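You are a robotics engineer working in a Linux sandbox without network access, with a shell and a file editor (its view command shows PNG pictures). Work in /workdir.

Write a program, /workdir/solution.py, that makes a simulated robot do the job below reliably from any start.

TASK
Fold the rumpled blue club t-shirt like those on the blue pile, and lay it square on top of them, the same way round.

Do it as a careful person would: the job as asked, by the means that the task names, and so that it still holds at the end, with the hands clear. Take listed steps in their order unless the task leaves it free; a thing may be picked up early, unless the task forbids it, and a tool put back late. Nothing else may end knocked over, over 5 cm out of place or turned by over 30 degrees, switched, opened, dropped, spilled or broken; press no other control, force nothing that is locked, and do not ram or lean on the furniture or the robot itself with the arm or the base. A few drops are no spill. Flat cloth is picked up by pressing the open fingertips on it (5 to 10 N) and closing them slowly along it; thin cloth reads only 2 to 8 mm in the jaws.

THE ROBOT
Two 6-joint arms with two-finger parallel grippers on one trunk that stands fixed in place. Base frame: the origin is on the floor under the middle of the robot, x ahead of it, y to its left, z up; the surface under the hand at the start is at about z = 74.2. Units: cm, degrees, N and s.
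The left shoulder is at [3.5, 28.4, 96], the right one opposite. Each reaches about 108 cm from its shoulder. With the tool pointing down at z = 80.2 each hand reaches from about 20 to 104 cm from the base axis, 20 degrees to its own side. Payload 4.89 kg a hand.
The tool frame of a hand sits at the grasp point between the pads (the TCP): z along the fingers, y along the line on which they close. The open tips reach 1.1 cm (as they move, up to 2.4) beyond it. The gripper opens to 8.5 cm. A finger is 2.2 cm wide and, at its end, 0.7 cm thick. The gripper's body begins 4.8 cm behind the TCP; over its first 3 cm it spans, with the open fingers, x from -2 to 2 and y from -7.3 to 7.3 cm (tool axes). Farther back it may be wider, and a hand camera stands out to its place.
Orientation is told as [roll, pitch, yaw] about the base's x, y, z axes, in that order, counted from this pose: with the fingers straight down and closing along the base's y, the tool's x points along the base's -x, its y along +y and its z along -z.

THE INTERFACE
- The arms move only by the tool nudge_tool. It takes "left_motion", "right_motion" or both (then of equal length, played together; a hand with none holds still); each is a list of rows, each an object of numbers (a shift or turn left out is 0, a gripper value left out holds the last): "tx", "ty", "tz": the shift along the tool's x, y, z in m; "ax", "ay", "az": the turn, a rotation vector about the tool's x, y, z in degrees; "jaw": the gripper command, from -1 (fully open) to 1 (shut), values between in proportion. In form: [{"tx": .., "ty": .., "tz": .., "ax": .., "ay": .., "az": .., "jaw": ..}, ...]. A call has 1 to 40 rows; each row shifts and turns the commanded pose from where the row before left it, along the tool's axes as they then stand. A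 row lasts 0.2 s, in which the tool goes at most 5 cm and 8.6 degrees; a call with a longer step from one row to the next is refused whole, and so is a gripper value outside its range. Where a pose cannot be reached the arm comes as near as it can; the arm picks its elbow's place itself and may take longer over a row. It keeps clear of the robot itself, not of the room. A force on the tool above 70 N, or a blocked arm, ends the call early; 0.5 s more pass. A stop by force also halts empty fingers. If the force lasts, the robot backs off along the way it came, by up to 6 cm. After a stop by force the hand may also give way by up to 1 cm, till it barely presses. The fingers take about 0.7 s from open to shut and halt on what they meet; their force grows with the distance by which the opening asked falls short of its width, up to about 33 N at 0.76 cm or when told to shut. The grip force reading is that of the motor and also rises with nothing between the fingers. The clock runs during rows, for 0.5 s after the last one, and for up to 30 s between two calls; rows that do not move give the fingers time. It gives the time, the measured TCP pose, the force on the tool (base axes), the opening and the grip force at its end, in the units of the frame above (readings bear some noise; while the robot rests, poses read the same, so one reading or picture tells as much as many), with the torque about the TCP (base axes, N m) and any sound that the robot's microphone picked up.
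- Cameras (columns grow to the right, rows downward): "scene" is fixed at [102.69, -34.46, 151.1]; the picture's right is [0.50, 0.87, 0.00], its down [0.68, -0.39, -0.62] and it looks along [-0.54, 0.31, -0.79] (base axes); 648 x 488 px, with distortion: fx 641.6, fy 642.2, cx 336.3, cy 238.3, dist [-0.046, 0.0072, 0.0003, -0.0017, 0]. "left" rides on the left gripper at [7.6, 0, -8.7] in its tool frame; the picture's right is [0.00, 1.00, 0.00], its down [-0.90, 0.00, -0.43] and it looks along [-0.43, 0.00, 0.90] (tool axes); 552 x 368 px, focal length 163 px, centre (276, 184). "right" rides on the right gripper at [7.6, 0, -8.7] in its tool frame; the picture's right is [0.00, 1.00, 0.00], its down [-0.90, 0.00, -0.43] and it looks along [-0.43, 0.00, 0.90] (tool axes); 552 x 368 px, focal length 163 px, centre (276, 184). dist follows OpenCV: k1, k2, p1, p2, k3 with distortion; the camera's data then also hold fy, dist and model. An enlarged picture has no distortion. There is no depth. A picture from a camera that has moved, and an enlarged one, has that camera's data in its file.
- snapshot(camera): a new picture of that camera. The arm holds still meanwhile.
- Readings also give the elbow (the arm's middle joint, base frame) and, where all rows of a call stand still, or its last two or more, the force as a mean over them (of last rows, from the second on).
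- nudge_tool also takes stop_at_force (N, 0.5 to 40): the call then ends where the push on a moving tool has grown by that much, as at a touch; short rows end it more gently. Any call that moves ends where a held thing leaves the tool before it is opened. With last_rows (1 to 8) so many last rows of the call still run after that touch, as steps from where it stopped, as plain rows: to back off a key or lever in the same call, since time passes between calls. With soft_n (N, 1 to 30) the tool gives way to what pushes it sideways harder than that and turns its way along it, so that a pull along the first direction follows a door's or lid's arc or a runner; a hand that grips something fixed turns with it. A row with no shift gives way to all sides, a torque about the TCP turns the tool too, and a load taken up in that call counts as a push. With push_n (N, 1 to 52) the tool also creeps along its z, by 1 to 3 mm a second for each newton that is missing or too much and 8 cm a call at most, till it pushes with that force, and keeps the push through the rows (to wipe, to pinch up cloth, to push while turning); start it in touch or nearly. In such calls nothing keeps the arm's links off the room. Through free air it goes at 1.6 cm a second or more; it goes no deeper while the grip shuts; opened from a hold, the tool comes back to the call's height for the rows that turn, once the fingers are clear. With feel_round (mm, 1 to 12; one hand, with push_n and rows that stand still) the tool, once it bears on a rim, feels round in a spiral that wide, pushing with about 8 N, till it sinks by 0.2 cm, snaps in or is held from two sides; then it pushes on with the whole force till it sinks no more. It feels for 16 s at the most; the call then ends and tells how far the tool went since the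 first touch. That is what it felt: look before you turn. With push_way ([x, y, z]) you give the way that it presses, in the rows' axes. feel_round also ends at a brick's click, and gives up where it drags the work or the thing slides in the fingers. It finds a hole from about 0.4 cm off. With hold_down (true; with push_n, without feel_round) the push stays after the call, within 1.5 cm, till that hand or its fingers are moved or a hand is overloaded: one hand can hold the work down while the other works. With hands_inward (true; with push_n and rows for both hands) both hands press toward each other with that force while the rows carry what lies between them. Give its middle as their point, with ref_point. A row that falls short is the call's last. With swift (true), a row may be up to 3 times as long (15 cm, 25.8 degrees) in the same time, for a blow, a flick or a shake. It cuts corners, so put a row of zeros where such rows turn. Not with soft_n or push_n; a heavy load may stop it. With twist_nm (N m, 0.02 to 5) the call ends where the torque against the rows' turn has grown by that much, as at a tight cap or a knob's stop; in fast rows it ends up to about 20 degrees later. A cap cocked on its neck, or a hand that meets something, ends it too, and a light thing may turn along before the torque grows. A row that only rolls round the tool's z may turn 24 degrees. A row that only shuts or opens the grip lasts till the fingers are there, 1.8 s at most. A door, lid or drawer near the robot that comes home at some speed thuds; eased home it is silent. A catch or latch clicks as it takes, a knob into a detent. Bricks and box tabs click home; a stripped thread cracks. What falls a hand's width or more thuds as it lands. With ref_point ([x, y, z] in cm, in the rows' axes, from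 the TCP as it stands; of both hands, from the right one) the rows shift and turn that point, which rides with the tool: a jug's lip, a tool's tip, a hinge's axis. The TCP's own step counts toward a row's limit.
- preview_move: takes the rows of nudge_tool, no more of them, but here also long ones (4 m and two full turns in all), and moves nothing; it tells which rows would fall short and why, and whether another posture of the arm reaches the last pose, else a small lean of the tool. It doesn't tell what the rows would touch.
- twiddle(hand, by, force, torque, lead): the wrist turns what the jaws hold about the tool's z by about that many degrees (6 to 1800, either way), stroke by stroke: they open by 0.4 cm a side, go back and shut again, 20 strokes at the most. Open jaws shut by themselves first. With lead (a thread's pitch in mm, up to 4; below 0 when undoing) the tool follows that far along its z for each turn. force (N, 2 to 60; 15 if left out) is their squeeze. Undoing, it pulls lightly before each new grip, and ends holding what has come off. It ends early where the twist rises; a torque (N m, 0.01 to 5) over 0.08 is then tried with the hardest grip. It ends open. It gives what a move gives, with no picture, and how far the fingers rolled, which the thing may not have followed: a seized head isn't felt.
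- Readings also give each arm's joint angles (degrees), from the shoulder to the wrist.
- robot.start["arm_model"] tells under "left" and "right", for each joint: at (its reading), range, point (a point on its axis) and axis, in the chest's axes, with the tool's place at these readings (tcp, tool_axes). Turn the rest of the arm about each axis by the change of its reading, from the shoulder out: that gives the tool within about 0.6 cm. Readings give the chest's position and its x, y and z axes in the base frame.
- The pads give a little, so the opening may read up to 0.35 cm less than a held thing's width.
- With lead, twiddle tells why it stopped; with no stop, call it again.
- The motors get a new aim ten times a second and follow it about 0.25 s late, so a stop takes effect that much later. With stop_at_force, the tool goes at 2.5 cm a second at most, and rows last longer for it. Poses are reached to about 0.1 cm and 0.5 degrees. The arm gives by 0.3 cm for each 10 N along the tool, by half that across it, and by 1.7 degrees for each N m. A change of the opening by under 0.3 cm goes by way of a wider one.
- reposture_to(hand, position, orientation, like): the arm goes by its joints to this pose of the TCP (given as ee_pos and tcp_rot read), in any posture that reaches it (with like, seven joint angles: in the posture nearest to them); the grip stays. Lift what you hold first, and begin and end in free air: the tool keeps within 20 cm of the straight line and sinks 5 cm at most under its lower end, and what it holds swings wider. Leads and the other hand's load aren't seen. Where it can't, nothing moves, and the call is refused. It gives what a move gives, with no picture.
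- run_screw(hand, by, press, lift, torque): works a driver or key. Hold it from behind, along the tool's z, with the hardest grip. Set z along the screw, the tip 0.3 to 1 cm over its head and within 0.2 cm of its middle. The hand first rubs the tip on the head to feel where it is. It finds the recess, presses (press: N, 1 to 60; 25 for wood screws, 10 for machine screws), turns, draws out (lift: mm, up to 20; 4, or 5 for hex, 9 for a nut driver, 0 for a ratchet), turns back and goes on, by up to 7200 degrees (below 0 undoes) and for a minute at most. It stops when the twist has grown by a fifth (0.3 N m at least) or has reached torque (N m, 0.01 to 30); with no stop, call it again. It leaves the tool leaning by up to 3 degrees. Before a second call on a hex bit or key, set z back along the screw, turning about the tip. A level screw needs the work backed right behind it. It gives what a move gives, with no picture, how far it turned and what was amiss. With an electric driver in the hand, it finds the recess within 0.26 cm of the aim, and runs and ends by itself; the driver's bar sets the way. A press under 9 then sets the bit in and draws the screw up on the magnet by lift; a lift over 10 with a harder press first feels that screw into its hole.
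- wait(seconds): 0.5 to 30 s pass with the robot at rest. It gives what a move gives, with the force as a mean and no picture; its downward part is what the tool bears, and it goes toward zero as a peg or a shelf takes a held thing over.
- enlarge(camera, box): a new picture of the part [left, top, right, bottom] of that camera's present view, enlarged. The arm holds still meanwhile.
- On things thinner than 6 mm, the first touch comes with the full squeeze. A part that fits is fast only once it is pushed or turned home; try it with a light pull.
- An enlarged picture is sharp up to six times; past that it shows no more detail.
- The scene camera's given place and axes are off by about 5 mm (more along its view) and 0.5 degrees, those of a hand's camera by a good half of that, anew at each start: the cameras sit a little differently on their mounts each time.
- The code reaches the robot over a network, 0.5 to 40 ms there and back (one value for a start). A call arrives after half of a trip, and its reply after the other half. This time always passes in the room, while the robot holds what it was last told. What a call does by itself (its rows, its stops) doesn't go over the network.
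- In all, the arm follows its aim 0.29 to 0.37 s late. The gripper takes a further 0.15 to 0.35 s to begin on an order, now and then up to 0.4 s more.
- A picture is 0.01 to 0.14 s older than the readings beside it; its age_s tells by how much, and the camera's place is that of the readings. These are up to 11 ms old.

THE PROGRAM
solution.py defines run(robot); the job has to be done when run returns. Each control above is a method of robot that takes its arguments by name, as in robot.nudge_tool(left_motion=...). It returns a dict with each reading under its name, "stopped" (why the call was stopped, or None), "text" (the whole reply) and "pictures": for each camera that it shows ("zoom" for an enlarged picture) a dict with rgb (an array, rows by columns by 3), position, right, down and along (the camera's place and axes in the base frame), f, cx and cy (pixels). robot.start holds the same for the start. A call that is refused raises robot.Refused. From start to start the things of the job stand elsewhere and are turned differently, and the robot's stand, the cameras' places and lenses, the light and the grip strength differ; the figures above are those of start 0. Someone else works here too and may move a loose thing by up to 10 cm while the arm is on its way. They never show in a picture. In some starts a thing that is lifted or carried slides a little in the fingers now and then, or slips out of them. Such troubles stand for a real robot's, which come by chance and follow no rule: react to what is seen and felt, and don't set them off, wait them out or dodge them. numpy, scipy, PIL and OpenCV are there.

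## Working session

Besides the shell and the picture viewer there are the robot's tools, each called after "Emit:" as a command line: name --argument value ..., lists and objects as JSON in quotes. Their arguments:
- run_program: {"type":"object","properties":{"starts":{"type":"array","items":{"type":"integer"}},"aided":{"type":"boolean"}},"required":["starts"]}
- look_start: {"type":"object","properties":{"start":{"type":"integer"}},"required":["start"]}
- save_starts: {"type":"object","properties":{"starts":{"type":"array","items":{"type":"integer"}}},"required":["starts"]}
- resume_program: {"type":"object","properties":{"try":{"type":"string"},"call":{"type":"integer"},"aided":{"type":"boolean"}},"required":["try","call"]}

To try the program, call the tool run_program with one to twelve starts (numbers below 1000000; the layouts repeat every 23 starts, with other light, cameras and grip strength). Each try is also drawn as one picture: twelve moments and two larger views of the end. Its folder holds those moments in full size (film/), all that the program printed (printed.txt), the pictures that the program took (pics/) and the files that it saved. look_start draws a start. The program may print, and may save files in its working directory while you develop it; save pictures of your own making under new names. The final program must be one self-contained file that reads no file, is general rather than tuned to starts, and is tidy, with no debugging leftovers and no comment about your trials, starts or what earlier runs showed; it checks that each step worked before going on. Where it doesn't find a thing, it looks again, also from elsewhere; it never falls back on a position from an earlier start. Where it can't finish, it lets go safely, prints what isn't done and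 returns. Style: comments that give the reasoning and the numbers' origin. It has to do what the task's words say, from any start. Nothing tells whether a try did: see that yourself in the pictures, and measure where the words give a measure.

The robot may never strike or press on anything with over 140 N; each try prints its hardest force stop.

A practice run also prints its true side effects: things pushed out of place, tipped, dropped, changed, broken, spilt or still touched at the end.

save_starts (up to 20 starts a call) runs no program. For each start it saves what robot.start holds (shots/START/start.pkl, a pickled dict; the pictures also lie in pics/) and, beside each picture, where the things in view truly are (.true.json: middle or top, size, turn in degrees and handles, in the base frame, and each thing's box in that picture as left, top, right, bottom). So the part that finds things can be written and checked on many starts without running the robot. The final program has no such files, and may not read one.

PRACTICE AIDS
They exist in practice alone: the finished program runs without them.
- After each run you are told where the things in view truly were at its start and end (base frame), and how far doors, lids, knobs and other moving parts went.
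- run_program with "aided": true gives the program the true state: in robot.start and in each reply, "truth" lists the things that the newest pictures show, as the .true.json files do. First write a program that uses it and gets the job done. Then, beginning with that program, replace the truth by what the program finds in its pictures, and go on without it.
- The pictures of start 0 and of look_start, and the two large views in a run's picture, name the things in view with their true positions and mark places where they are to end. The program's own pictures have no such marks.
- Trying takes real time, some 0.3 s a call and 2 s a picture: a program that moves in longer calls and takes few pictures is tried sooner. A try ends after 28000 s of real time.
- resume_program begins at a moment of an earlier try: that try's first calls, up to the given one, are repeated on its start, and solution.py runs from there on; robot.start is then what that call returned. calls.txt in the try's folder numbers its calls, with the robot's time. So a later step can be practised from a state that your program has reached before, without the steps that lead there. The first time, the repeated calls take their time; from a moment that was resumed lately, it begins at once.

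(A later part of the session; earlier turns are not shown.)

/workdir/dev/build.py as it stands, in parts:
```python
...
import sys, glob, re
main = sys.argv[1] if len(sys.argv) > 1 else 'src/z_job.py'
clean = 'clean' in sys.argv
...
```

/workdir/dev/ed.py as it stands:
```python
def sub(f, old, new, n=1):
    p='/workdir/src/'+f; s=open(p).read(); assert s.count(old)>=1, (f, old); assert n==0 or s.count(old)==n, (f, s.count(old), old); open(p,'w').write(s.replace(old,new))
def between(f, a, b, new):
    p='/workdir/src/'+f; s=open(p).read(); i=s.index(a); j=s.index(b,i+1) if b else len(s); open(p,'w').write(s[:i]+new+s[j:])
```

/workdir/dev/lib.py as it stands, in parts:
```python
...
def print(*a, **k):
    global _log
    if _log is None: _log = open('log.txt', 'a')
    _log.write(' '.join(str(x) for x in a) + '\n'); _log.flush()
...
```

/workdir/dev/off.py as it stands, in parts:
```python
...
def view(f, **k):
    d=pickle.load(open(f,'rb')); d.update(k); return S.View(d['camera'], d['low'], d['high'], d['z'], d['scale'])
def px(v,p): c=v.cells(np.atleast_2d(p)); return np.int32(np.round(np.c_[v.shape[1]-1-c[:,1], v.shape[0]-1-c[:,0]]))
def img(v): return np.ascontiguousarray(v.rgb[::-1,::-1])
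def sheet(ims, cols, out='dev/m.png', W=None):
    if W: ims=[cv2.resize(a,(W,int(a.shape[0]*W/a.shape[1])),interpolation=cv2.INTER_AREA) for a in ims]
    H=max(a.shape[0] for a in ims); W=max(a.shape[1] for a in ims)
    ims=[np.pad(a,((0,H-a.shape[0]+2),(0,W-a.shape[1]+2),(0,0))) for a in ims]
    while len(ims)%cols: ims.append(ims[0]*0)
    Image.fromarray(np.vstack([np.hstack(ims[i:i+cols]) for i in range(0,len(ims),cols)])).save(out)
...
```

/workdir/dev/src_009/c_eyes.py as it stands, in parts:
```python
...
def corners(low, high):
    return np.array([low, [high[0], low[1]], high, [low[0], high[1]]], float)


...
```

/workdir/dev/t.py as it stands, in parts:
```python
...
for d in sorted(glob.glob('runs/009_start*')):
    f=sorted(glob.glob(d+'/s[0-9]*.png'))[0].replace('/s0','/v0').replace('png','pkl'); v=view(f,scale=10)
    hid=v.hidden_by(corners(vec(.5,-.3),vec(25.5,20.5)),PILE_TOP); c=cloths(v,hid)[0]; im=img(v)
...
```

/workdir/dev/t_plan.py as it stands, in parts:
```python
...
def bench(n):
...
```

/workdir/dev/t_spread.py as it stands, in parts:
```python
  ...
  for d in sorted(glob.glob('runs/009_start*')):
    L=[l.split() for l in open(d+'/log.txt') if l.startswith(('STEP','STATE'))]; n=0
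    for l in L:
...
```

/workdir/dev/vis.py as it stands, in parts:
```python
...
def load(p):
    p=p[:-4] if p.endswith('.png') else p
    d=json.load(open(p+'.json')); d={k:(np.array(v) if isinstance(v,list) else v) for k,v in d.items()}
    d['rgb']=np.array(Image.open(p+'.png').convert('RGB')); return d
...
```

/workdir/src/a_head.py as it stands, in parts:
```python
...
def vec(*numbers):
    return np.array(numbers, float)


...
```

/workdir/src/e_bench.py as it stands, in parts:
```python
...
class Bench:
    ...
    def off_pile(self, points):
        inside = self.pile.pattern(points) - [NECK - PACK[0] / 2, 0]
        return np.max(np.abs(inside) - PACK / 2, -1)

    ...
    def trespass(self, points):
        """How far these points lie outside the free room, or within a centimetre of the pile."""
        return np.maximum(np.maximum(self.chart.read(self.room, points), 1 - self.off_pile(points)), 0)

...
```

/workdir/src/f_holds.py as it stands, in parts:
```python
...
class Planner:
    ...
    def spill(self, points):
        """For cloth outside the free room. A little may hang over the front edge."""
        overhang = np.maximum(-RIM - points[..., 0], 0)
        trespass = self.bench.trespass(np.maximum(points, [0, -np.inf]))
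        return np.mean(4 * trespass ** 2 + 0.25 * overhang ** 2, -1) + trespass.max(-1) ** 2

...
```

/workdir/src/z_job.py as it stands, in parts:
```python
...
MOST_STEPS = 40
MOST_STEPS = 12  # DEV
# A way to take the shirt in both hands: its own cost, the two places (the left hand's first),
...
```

View /workdir/dev/m.png

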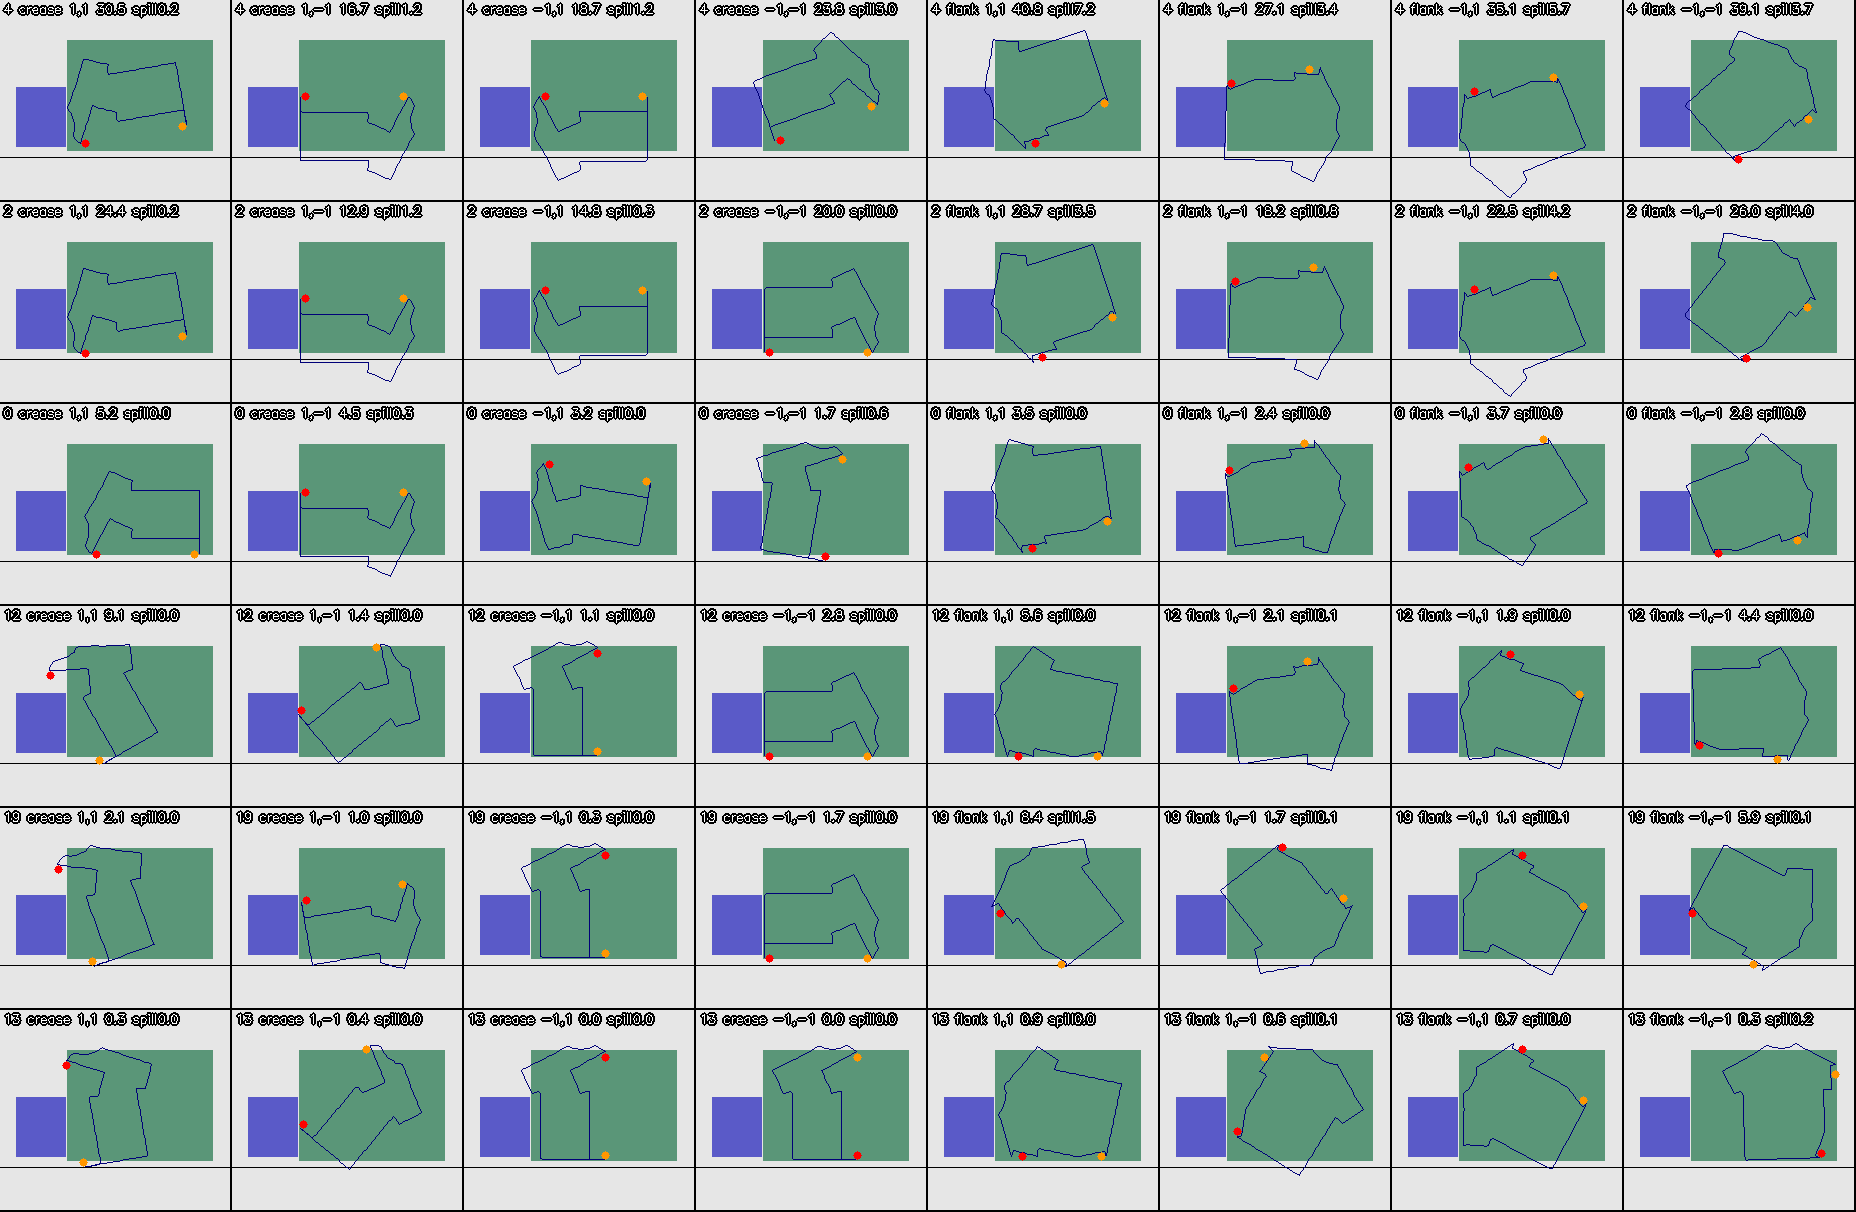

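```bash
cd /workdir; cat > /tmp/e6.py <<'EOF'
import sys; sys.path.insert(0,'/workdir/dev')
from ed import *
sub('f_holds.py','''        """For cloth outside the free room. A little may hang over the front edge."""''','''        """For cloth outside the free room, or so near the pile that it may land on it. A little
        may hang over the front edge."""''')
sub('f_holds.py','''        return np.mean(4 * trespass ** 2 + 0.25 * overhang ** 2, -1) + trespass.max(-1) ** 2''','''        close = np.clip(4 - self.bench.off_pile(points).min(-1), 0, 4)
        return (np.mean(4 * trespass ** 2 + 0.25 * overhang ** 2, -1) + trespass.max(-1) ** 2
                + 0.2 * close ** 2)''')
sub('z_job.py','MOST_STEPS = 12  # DEV','MOST_STEPS = 11  # DEV')
EOF
python3 /tmp/e6.py; python3 dev/build.py; (python3 dev/fake.py 0 13 2 4 29 45 10 57 80 > /tmp/f1.txt 2>&1 &  python3 dev/fake.py 12 19 7 33 1 26 51 9 83 > /tmp/f2.txt 2>&1; wait); cat /tmp/f1.txt /tmp/f2.txt | cut -c1-230
```

```text
1751 lines
0 141s cpu5 gap4 corner ends flank crease tuck stack ['STACK [-1.   6.8] [-0.8 -7. ] True']
13 137s cpu6 gap6 corner ends flank crease tuck stack ['STACK [-0.8  7.4] [-1.  -7.4] True']
2 168s cpu5 gap2 corner ends flank crease tuck draw stack ['DRAW', 'STACK [-0.4  7.6] [-1.6 -7. ] True']
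4 176s cpu5 gap2 corner ends flank crease tuck draw stack ['DRAW', 'STACK [-0.2  8. ] [-1. -7.] True']
29 167s cpu5 gap2 corner ends flank crease tuck draw stack ['DRAW', 'STACK [-0.2  7.8] [-0.6 -7.4] True']
45 168s cpu4 gap2 corner ends flank crease tuck draw stack ['DRAW', 'STACK [-0.6  7.2] [-1.6 -7.6] True']
10 137s cpu6 gap7 corner ends flank crease tuck stack ['STACK [-0.8  7.2] [-0.8 -7.2] True']
57 139s cpu6 gap6 corner ends flank crease tuck stack ['STACK [-0.8  7.4] [-0.8 -7.2] True']
80 141s cpu6 gap4 corner ends flank crease tuck stack ['STACK [-0.8  6.8] [-0.6 -7.2] True']
12 142s cpu5 gap5 corner ends flank crease tuck stack ['STACK [-0.8  7. ] [-0.8 -7. ] True']
19 145s cpu6 gap5 corner ends flank crease tuck stack ['STACK [-0.8  7.4] [-0.8 -7.2] True']
7 165s cpu6 gap2 corner ends flank flank crease tuck stack ['STACK [-1.   6.8] [-0.6 -7. ] True']
33 140s cpu6 gap4 corner ends flank crease tuck stack ['STACK [-0.8  7.4] [-0.8 -7. ] True']
1 146s cpu5 gap5 corner ends flank crease tuck stack ['STACK [-0.8  7. ] [-0.8 -7. ] True']
26 141s cpu5 gap5 corner ends flank crease tuck stack ['STACK [-0.6  7.2] [-0.8 -6.8] True']
51 144s cpu5 gap5 corner ends flank crease tuck stack ['STACK [-0.4  7.2] [-0.8 -7.2] True']
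9 146s cpu5 gap5 corner ends flank crease tuck stack ['STACK [-0.2  7.2] [-0.8 -7.2] True']
83 148s cpu5 gap5 corner ends flank crease tuck stack ['STACK [-0.8  7.2] [-0.8 -7.4] True']
```

Emit:
run_program --starts '[0,7,10,13,2,4,1,3,5,9,14,19]' --aided true

```text
start 0: the program ran to its end; ended at 368 s after 124 calls; force stops 0; side effects: none; picture: runs/012_start0/film.png
truly, at the start (base frame, cm): blue club t-shirt middle [78.2, -9.6, 76.2]; folded blue t-shirt middle [50.0, -11.2, 77.1], turned -89.0 degrees; folded blue t-shirt middle [51.0, -10.8, 75.0], turned -91.0 degrees; yellow polishing cloth middle [89.4, -48.6, 75.7]
truly, at the end (base frame, cm): blue club t-shirt middle [60.4, -46.8, 75.1]
Not done: the shirt would not lie as it should

start 7: the program ran to its end; ended at 267 s after 100 calls; force stops 0; side effects: none; picture: runs/012_start7/film.png
truly, at the start (base frame, cm): blue club t-shirt middle [67.7, -8.4, 76.3]; yellow polishing cloth middle [79.4, -38.7, 75.7]; folded blue t-shirt middle [40.0, -1.3, 77.1], turned -89.0 degrees; folded blue t-shirt middle [41.0, -0.9, 75.0], turned -91.0 degrees; red polishing cloth middle [77.8, -58.0, 76.1]
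truly, at the end (base frame, cm): blue club t-shirt middle [40.0, -1.1, 78.6]

start 10: the program ran to its end; ended at 226 s after 83 calls; force stops 0; side effects: none; picture: runs/012_start10/film.png
truly, at the start (base frame, cm): blue club t-shirt middle [74.1, -2.8, 76.2]; folded blue t-shirt middle [45.0, 3.7, 77.1], turned -89.0 degrees; folded blue t-shirt middle [46.0, 4.1, 75.0], turned -91.0 degrees; yellow polishing cloth middle [84.4, -33.7, 75.7]
truly, at the end (base frame, cm): blue club t-shirt middle [44.9, 3.2, 79.1]

start 13: the program ran to its end; ended at 328 s after 123 calls; force stops 0; side effects: none; picture: runs/012_start13/film.png
truly, at the start (base frame, cm): blue club t-shirt middle [76.8, 14.0, 76.2]; folded blue t-shirt middle [50.0, 18.8, 77.1], turned -89.0 degrees; folded blue t-shirt middle [51.0, 19.2, 75.0], turned -91.0 degrees
truly, at the end (base frame, cm): blue club t-shirt middle [60.9, -20.5, 74.8]
Not done: the shirt would not lie as it should

start 2: the program ran to its end; ended at 268 s after 97 calls; force stops 0; side effects: none; picture: runs/012_start2/film.png
truly, at the start (base frame, cm): blue club t-shirt middle [82.6, -22.2, 76.2]; folded blue t-shirt middle [55.0, -26.2, 77.1], turned -89.0 degrees; folded blue t-shirt middle [56.0, -25.8, 75.0], turned -91.0 degrees
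truly, at the end (base frame, cm): blue club t-shirt middle [50.4, -58.3, 75.2]; folded blue t-shirt middle [55.1, -25.7, 77.1], turned -91.0 degrees; folded blue t-shirt middle [56.0, -25.8, 75.0], turned -91.0 degrees
Not done: the blue pile is not to be seen

start 4: the program ran to its end; ended at 346 s after 119 calls; force stops 0; side effects: none; picture: runs/012_start4/film.png
truly, at the start (base frame, cm): blue club t-shirt middle [77.9, -35.0, 76.2]; folded blue t-shirt middle [50.0, -31.2, 77.1], turned -89.0 degrees; folded blue t-shirt middle [51.0, -30.8, 75.0], turned -91.0 degrees
truly, at the end (base frame, cm): blue club t-shirt middle [47.0, -65.2, 74.3]
Not done: the shirt would not lie as it should

start 1: the program ran to its end; ended at 168 s after 69 calls; force stops 0; side effects: none; picture: runs/012_start1/film.png
truly, at the start (base frame, cm): blue club t-shirt middle [70.5, 15.1, 76.2]; folded blue t-shirt middle [50.4, -0.9, 77.1], turned -44.0 degrees; folded blue t-shirt middle [50.8, 0.1, 75.0], turned -46.0 degrees
truly, at the end (base frame, cm): blue club t-shirt middle [70.7, -6.9, 75.0]; folded blue t-shirt middle [50.4, -0.9, 77.1], turned -44.0 degrees; folded blue t-shirt middle [50.8, 0.1, 75.0], turned -46.0 degrees; door middle [58.1, 93.5, 99.9], turned to 0.0 degrees (shut 0.0, open 100.0); door lever middle [78.5, 73.1, 102.1], turned to -0.0 degrees (shut 0.0, open 40.0)
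truly, parts that move: door turns from 0 (shut) to 100 (open) degrees: 0 at the start, 0 to 0 on the way, 0 at the end; door lever turns from 0 (shut) to 40 (open) degrees: -0 at the start, -0 to -0 on the way, -0 at the end
Not done: the blue pile is not to be seen

start 3: the program ran to its end; ended at 260 s after 95 calls; force stops 0; side effects: none; picture: runs/012_start3/film.png
truly, at the start (base frame, cm): blue club t-shirt middle [79.1, 20.0, 76.2]; folded blue t-shirt middle [53.9, 2.6, 77.1], turned -44.0 degrees; folded blue t-shirt middle [54.3, 3.6, 75.0], turned -46.0 degrees
truly, at the end (base frame, cm): blue club t-shirt middle [53.9, 4.6, 78.9]

start 5: the program ran to its end; ended at 343 s after 119 calls; force stops 0; side effects: none; picture: runs/012_start5/film.png
truly, at the start (base frame, cm): blue club t-shirt middle [77.8, 27.5, 76.2]; folded blue t-shirt middle [57.5, 6.2, 77.1], turned -44.0 degrees; folded blue t-shirt middle [57.9, 7.2, 75.0], turned -46.0 degrees
truly, at the end (base frame, cm): blue club t-shirt middle [93.8, -12.6, 74.8]
Not done: the shirt would not lie as it should

start 9: the program ran to its end; ended at 356 s after 122 calls; force stops 0; side effects: none; picture: runs/012_start9/film.png
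truly, at the start (base frame, cm): blue club t-shirt middle [83.9, 27.3, 76.2]; folded blue t-shirt middle [61.0, 9.7, 77.1], turned -44.0 degrees; folded blue t-shirt middle [61.4, 10.7, 75.0], turned -46.0 degrees; door lever middle [89.1, 83.7, 102.1], turned to -0.0 degrees (shut 0.0, open 40.0)
truly, at the end (base frame, cm): blue club t-shirt middle [95.6, -13.0, 74.8]
truly, parts that move: door lever turns from 0 (shut) to 40 (open) degrees: -0 at the start, -0 to -0 on the way, -0 at the end
Not done: the shirt would not lie as it should

start 14: the program ran to its end; ended at 360 s after 124 calls; force stops 0; side effects: none; picture: runs/012_start14/film.png
truly, at the start (base frame, cm): blue club t-shirt middle [75.4, 31.8, 76.2]; folded blue t-shirt middle [53.9, 9.7, 77.1], turned -44.0 degrees; folded blue t-shirt middle [54.3, 10.7, 75.0], turned -46.0 degrees
truly, at the end (base frame, cm): blue club t-shirt middle [81.4, -4.5, 74.7]
truly, parts that move: door lever turns from 0 (shut) to 40 (open) degrees: -0 at the start, -0 to -0 on the way, -0 at the end
Not done: the shirt would not lie as it should

start 19: the program ran to its end; ended at 191 s after 75 calls; force stops 0; side effects: none; picture: runs/012_start19/film.png
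truly, at the start (base frame, cm): blue club t-shirt middle [72.8, 36.7, 76.2]; folded blue t-shirt middle [50.4, 13.2, 77.1], turned -44.0 degrees; folded blue t-shirt middle [50.8, 14.2, 75.0], turned -46.0 degrees
truly, at the end (base frame, cm): blue club t-shirt middle [50.3, 13.2, 78.8]
truly, parts that move: door lever turns from 0 (shut) to 40 (open) degrees: -0 at the start, -0 to -0 on the way, -0 at the end
```

```bash
cd /workdir; cat > dev/steps.sh <<'EOF'
#!/bin/bash
for d in $(ls -d runs/$1_start* | sort -V); do echo -n "${d#*start}: "; grep -E "^(STEP|MISHAP)" $d/log.txt | awk '{if($1=="STEP")printf "%s ",$2; else printf "[%s] ",substr($0,8,45)}'; cat $d/printed.txt | head -2 | cut -c1-80 | tr '\n' ' '; echo; done
EOF
chmod +x dev/steps.sh; dev/steps.sh 012; cat > dev/last.py <<'EOF'
# last.py RUN N W starts : the last N state pictures (+ final view) per start, labelled with the fit and the next step
import sys, glob, re, numpy as np, cv2
run, N, W = sys.argv[1], int(sys.argv[2]), int(sys.argv[3])
rows=[]
for s in sys.argv[4:]:
    d=f'runs/{run}_start{s}'
    fs=sorted(glob.glob(d+'/s[0-9]*.png')); vs=sorted(glob.glob(d+'/v[0-9]*.png'))
    if vs and (not fs or vs[-1][-6:]>fs[-1][-6:]): fs.append(vs[-1])
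    st={}; nx={}; n=0
    for l in open(d+'/log.txt'):
        w=l.split()
        if l.startswith('STATE'): n=int(w[1]); st[n]=' '.join(w[4:]).replace('[ ','[').replace('  ',' ')
        if l.startswith('STEP'): nx[n]=nx.get(n,'')+' '+w[1]
        if l.startswith('MISHAP'): nx[n]=nx.get(n,'')+'!'
    r=[]
    for f in fs[-N:]:
        im=cv2.imread(f); k=min(W/im.shape[1], W*0.85/im.shape[0]); im=cv2.resize(im,None,fx=k,fy=k,interpolation=cv2.INTER_AREA)
        im=np.pad(im,((0,int(W*.85)+2-im.shape[0]),(0,W+2-im.shape[1]),(0,0))); n=int(f[-6:-4])
        t=st.get(n,''); C=W//6
        for y,lab in ((12,f'{s}/{n}'+nx.get(n,'')),(im.shape[0]-16,t[:C]),(im.shape[0]-5,t[C:])):
            cv2.putText(im,lab,(2,y),0,0.35,(0,0,0),3);cv2.putText(im,lab,(2,y),0,0.35,(255,255,255),1)
        r.append(im)
    while len(r)<N: r.append(r[0]*0)
    rows.append(np.hstack(r))
cv2.imwrite('dev/m.png',np.vstack(rows))
EOF
python3 dev/last.py 012 10 190 0 13 2 4 5 9 14; cp dev/m.png dev/m1.png; python3 dev/last.py 012 8 230 7 10 3 19 1
```

```text
0: corner ends [nothing in the right hand] flank flank crease flank crease crease flank corner ends Not done: the shirt would not lie as it should 
1: corner ends flank crease tuck Not done: the blue pile is not to be seen 
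2: corner ends flank corner ends flank crease tuck Not done: the blue pile is not to be seen 
3: corner ends flank flank flank crease tuck stack 
4: corner ends flank corner ends corner ends corner ends flank crease Not done: the shirt would not lie as it should 
5: corner ends [nothing in the left hand] ends flank crease crease crease flank flank corner ends Not done: the shirt would not lie as it should 
7: corner ends corner ends [stopped in row 2 (right hand): the held thing] ends flank crease tuck stack 
9: corner ends flank flank crease crease crease flank flank corner ends Not done: the shirt would not lie as it should 
10: corner ends flank flank crease tuck stack 
13: corner ends flank flank crease crease crease tuck corner ends flank Not done: the shirt would not lie as it should 
14: corner ends flank flank flank corner ends flank flank flank crease Not done: the shirt would not lie as it should 
19: corner ends flank crease tuck stack 
```

View /workdir/dev/m.png

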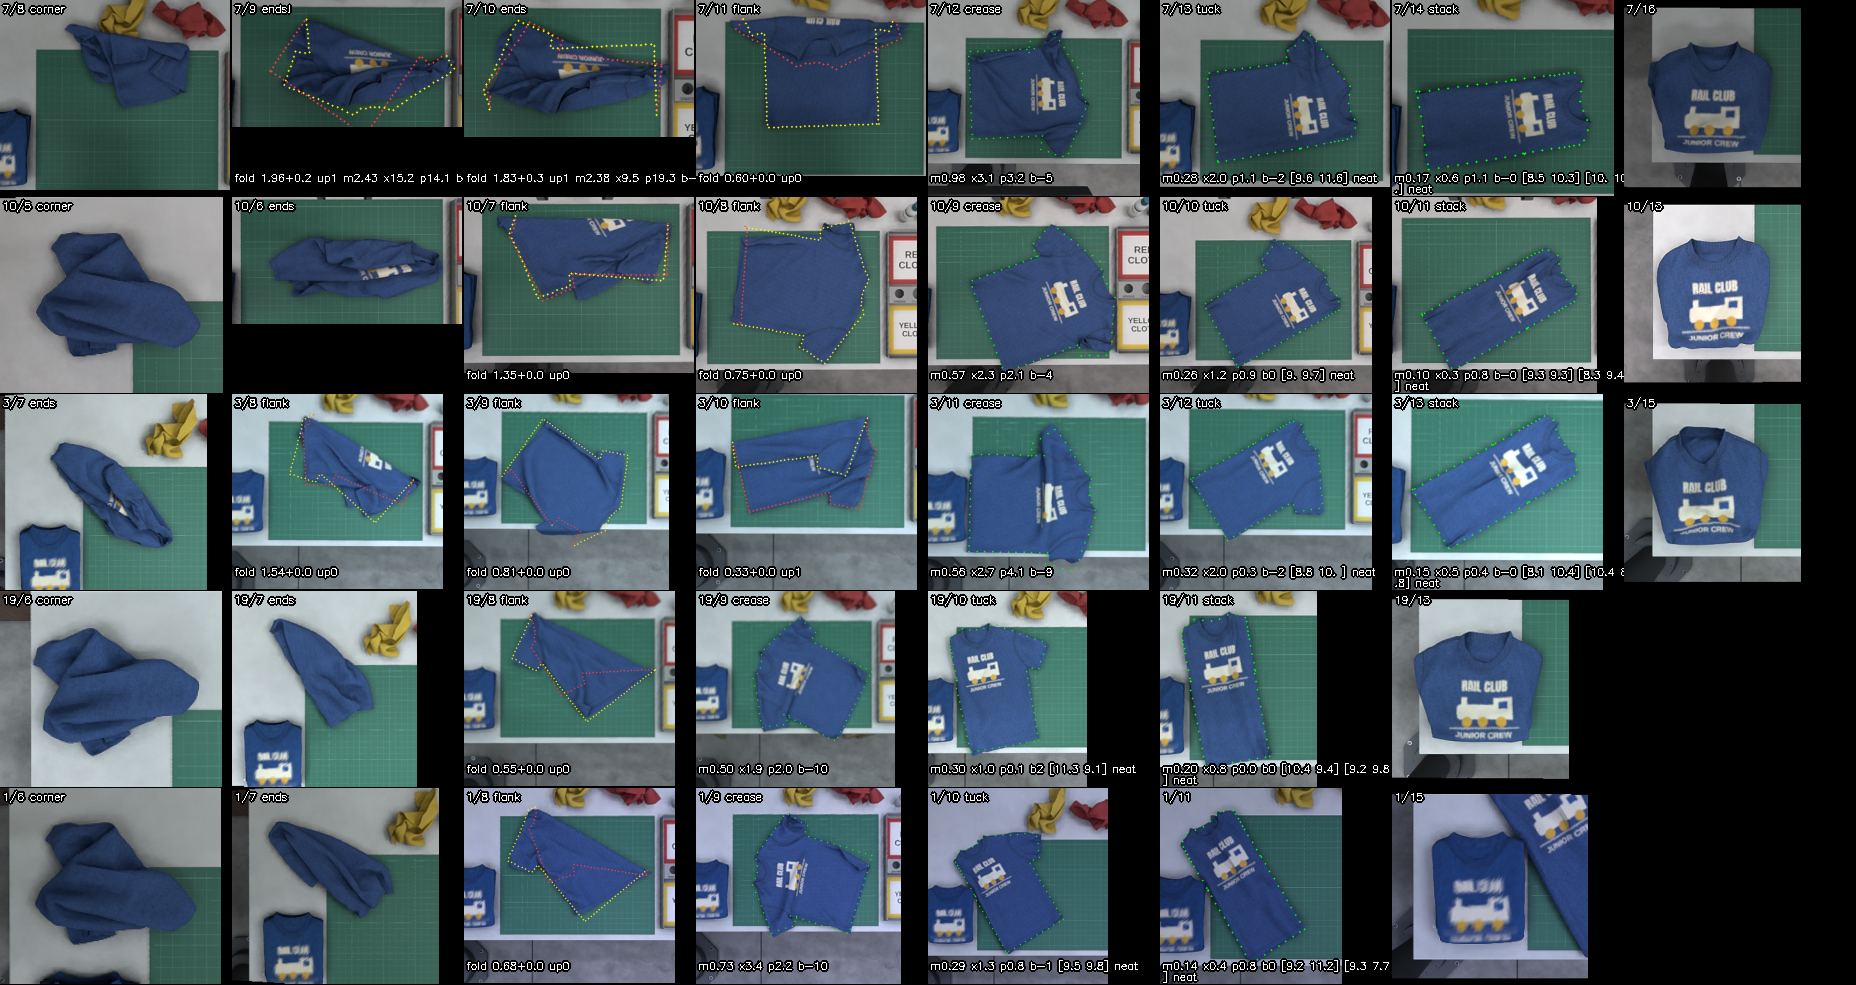

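View /workdir/dev/m1.png

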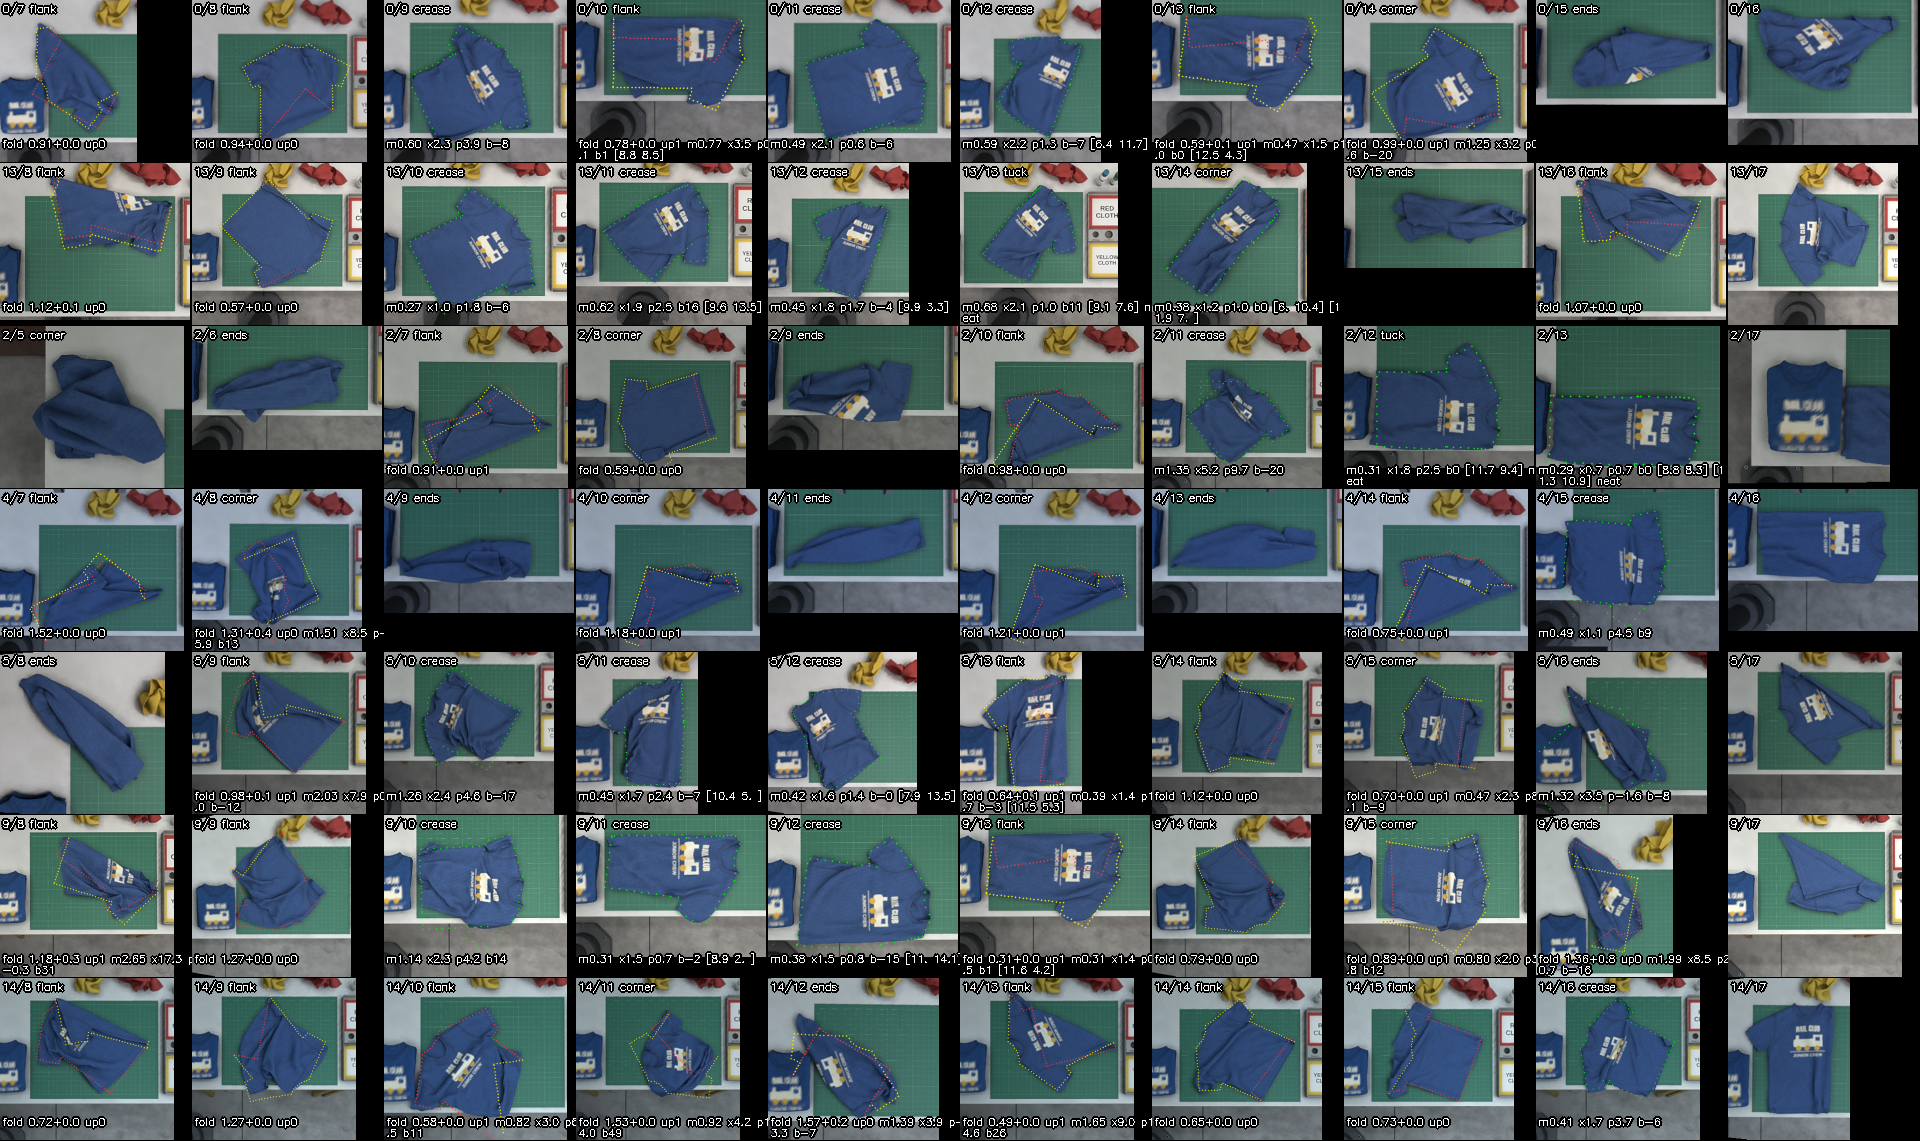

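```bash
cd /workdir; cat > /tmp/m1.py <<'EOF'
import sys; sys.path.insert(0,'/workdir/dev')
from off import *
ims=[]
for s in (7,10,3,19):
    d=f'runs/012_start{s}'; ps=sorted(glob.glob(d+'/pics/*scene.png'))[-2:]; film=sorted(glob.glob(d+'/film/*'))
    vs=sorted(glob.glob(d+'/v*.pkl'))
    for p in ps:
        c=json.load(open(p[:-4]+'.json')); c={k:np.array(v) if isinstance(v,list) else v for k,v in c.items()}
        im=np.array(Image.open(p).convert('RGB'))
        m=re.findall(r'folded blue t-shirt',' ')
        ims.append(cv2.resize(im[0:400,60:560],(400,320),interpolation=cv2.INTER_AREA))
    for f in (vs[-2],vs[-1]):
        v=view(f,z=78.5,scale=8,low=S.vec(-6,-9),high=S.vec(34,31)); im=img(v)
        cv2.polylines(im,[px(v,S.corners(S.vec(1.55,.65),S.vec(24.45,19.55)))],True,(255,0,0),1); ims.append(im)
sheet(ims,4); print(film)
EOF
python3 /tmp/m1.py; for s in 7 10 3 19; do grep -A7 "STEP stack" runs/012_start$s/log.txt | cut -c1-215 | sed 's/err [0-9.]* //g; s/real *[0-9]*//' | sed -n '1p;4,8p'; done
```

```text
['runs/012_start19/film/00_0s.png', 'runs/012_start19/film/01_18s.png', 'runs/012_start19/film/02_34s.png', 'runs/012_start19/film/03_53s.png', 'runs/012_start19/film/04_68s.png', 'runs/012_start19/film/05_88s.png', 'runs/012_start19/film/06_103s.png', 'runs/012_start19/film/07_125s.png', 'runs/012_start19/film/08_141s.png', 'runs/012_start19/film/09_168s.png', 'runs/012_start19/film/10_178s.png', 'runs/012_start19/film/11_191s.png']
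STEP stack left [26.4, -23.9, 74.3, -155.9, -4.6, -2.0] right [11.2, -26.2, 74.2, 9.1, 0.0, 0.0]
   [ 247.4 ] n=5 {'push_n': 6.5}   | l [26.4, -23.9, 74.6, -156.1, -4.4, -2.1] F [-0.9, 0.3, 7.7] w0.19 g40.5 | r [11.2, -26.3, 74.6, 9.1, 0.3, -0.1] F [-0.6, -0.5, 6.3] w0.42 g4.9
   [ 249.1 ] n=2    | l [26.4, -23.8, 75.9, -156.1, -4.7, -2.1] F [0.3, 0.2, 0.1] w0.19 g40.6 | r [11.2, -26.2, 76.0, 9.0, -0.3, 0.2] F [0.2, -1.0, -0.5] w0.22 g40.7
   [ 254.7 ] n=24    | l [26.6, 18.0, 103.3, -74.2, 9.4, -2.2] F [1.3, 0.4, 0.0] w0.19 g41.1 | r [26.9, 2.7, 103.2, 90.8, 0.1, -0.4] F [0.1, 0.7, 0.3] w0.22 g41.1
   [ 258.0 ] n=13    | l [2.7, 17.5, 79.7, -73.9, 9.5, -2.3] F [0.5, -0.8, -0.1] w0.19 g40.9 | r [3.0, 2.3, 79.7, 91.0, -0.1, 0.2] F [0.4, -0.5, 0.3] w0.22 g40.9
   [ 260.3 ] n=4    | l [1.1, 17.4, 87.6, -74.0, 9.6, -2.1] F [0.1, -0.3, 0.2] w3.47 g0.0 | r [1.4, 2.1, 87.6, 91.0, -0.2, 0.2] F [-0.3, -0.3, -0.3] w3.53 g0.0
STEP stack left [21.9, -25.4, 74.3, -151.8, -4.4, -2.4] right [9.6, -32.0, 74.3, 28.2, 4.4, 2.4]
   [ 207.2 ] n=5 {'push_n': 6.5}   | l [22.0, -25.4, 74.5, -152.0, -4.4, -2.2] F [-0.9, 0.2, 7.6] w0.32 g32.5 | r [9.7, -32.0, 74.6, 28.4, 4.5, 2.2] F [-0.0, 0.2, 5.9] w0.29 g40.0
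   [ 208.2 ] n=2    | l [21.8, -25.5, 75.9, -152.0, -4.5, -2.2] F [-0.0, 0.1, -0.3] w0.32 g32.0 | r [9.6, -32.0, 76.1, 28.3, 4.4, 2.4] F [-0.2, -0.0, 0.0] w0.29 g39.9
   [ 213.6 ] n=24    | l [27.0, 17.2, 103.1, -89.1, 8.7, -5.2] F [0.3, -1.0, -0.4] w0.32 g32.0 | r [27.6, 3.1, 103.2, 90.6, -0.2, 5.1] F [0.0, -0.6, -0.1] w0.29 g39.3
   [ 216.9 ] n=13    | l [2.8, 16.6, 79.5, -89.1, 8.5, -5.4] F [0.5, 0.1, -1.3] w0.32 g32.0 | r [3.7, 2.5, 79.8, 90.5, -0.1, 5.2] F [0.8, 0.2, 0.4] w0.29 g40.1
   [ 219.0 ] n=4    | l [1.3, 16.7, 87.5, -89.1, 8.5, -5.5] F [-0.1, -0.0, 0.3] w3.49 g0.0 | r [2.0, 2.4, 87.8, 90.5, -0.1, 5.2] F [1.0, 0.1, -0.3] w3.46 g0.1
STEP stack left [25.5, -20.3, 74.5, -148.0, -12.7, -7.9] right [13.1, -28.0, 74.2, 32.0, 0.0, 0.0]
   [ 240.2 ] n=5 {'push_n': 6.5}   | l [25.3, -20.5, 74.8, -148.1, -12.5, -8.1] F [-0.6, 1.7, 6.9] w0.47 g3.3 | r [13.2, -28.0, 74.4, 31.9, -0.0, -0.1] F [-0.0, 0.6, 7.2] w0.21 g19.6
   [ 241.8 ] n=2    | l [25.5, -20.3, 76.0, -148.0, -13.0, -8.0] F [0.6, -0.4, -1.0] w0.14 g24.9 | r [13.1, -28.0, 75.8, 31.9, -0.1, -0.1] F [0.3, -0.6, -1.2] w0.21 g19.8
   [ 246.6 ] n=21    | l [27.4, 17.6, 103.3, -88.5, 3.8, -9.3] F [-0.6, -0.6, 0.4] w0.14 g24.8 | r [27.6, 3.1, 103.3, 91.8, -0.1, 0.1] F [0.4, 0.4, -0.8] w0.21 g19.6
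   [ 250.7 ] n=13    | l [3.2, 17.0, 79.8, -88.6, 2.8, -9.5] F [0.6, 0.6, 0.0] w0.14 g24.8 | r [3.9, 2.5, 79.6, 91.6, -0.0, 0.2] F [0.4, 0.0, -0.3] w0.21 g19.4
   [ 252.7 ] n=4    | l [1.8, 16.9, 87.8, -88.2, -1.0, -10.0] F [0.1, 0.0, 0.4] w3.46 g0.2 | r [2.4, 2.4, 87.6, 91.6, 0.1, 0.1] F [-0.1, -0.8, -0.1] w3.49 g0.1
STEP stack left [18.8, -2.2, 74.3, -80.4, 0.8, -4.9] right [21.3, -17.2, 74.3, 99.6, -0.8, 4.9]
   [ 172.8 ] n=5 {'push_n': 6.5}   | l [18.7, -2.2, 74.6, -80.4, 0.5, -5.3] F [-0.2, -0.9, 6.4] w0.26 g22.9 | r [21.3, -17.1, 74.5, 99.4, -0.8, 5.1] F [0.5, 0.1, 5.9] w0.37 g23.0
   [ 173.9 ] n=2    | l [18.8, -2.2, 76.0, -80.4, 1.1, -4.6] F [-0.4, 0.1, 0.3] w0.21 g23.0 | r [21.2, -17.1, 75.9, 99.8, -1.0, 4.8] F [-8.6, -1.8, 1.0] w0.37 g22.8
   [ 177.8 ] n=16    | l [26.8, 18.7, 103.0, -88.3, 0.2, -5.0] F [-0.4, -0.4, -0.6] w0.21 g22.4 | r [27.1, 3.5, 102.8, 91.7, 4.6, 8.7] F [0.1, 0.1, 0.0] w0.34 g22.5
   [ 181.2 ] n=13    | l [3.1, 18.2, 79.7, -88.3, 0.3, -5.0] F [-0.2, -0.4, 0.2] w0.21 g23.3 | r [3.3, 2.9, 79.7, 91.7, 4.7, 8.7] F [0.8, 0.0, 0.7] w0.34 g22.5
   [ 183.3 ] n=4    | l [1.5, 18.1, 87.6, -88.3, 0.3, -5.0] F [-0.6, -0.1, 1.5] w3.52 g0.1 | r [1.5, 3.0, 87.7, 91.7, 4.7, 8.7] F [0.4, 1.2, -0.7] w3.54 g0.0
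```

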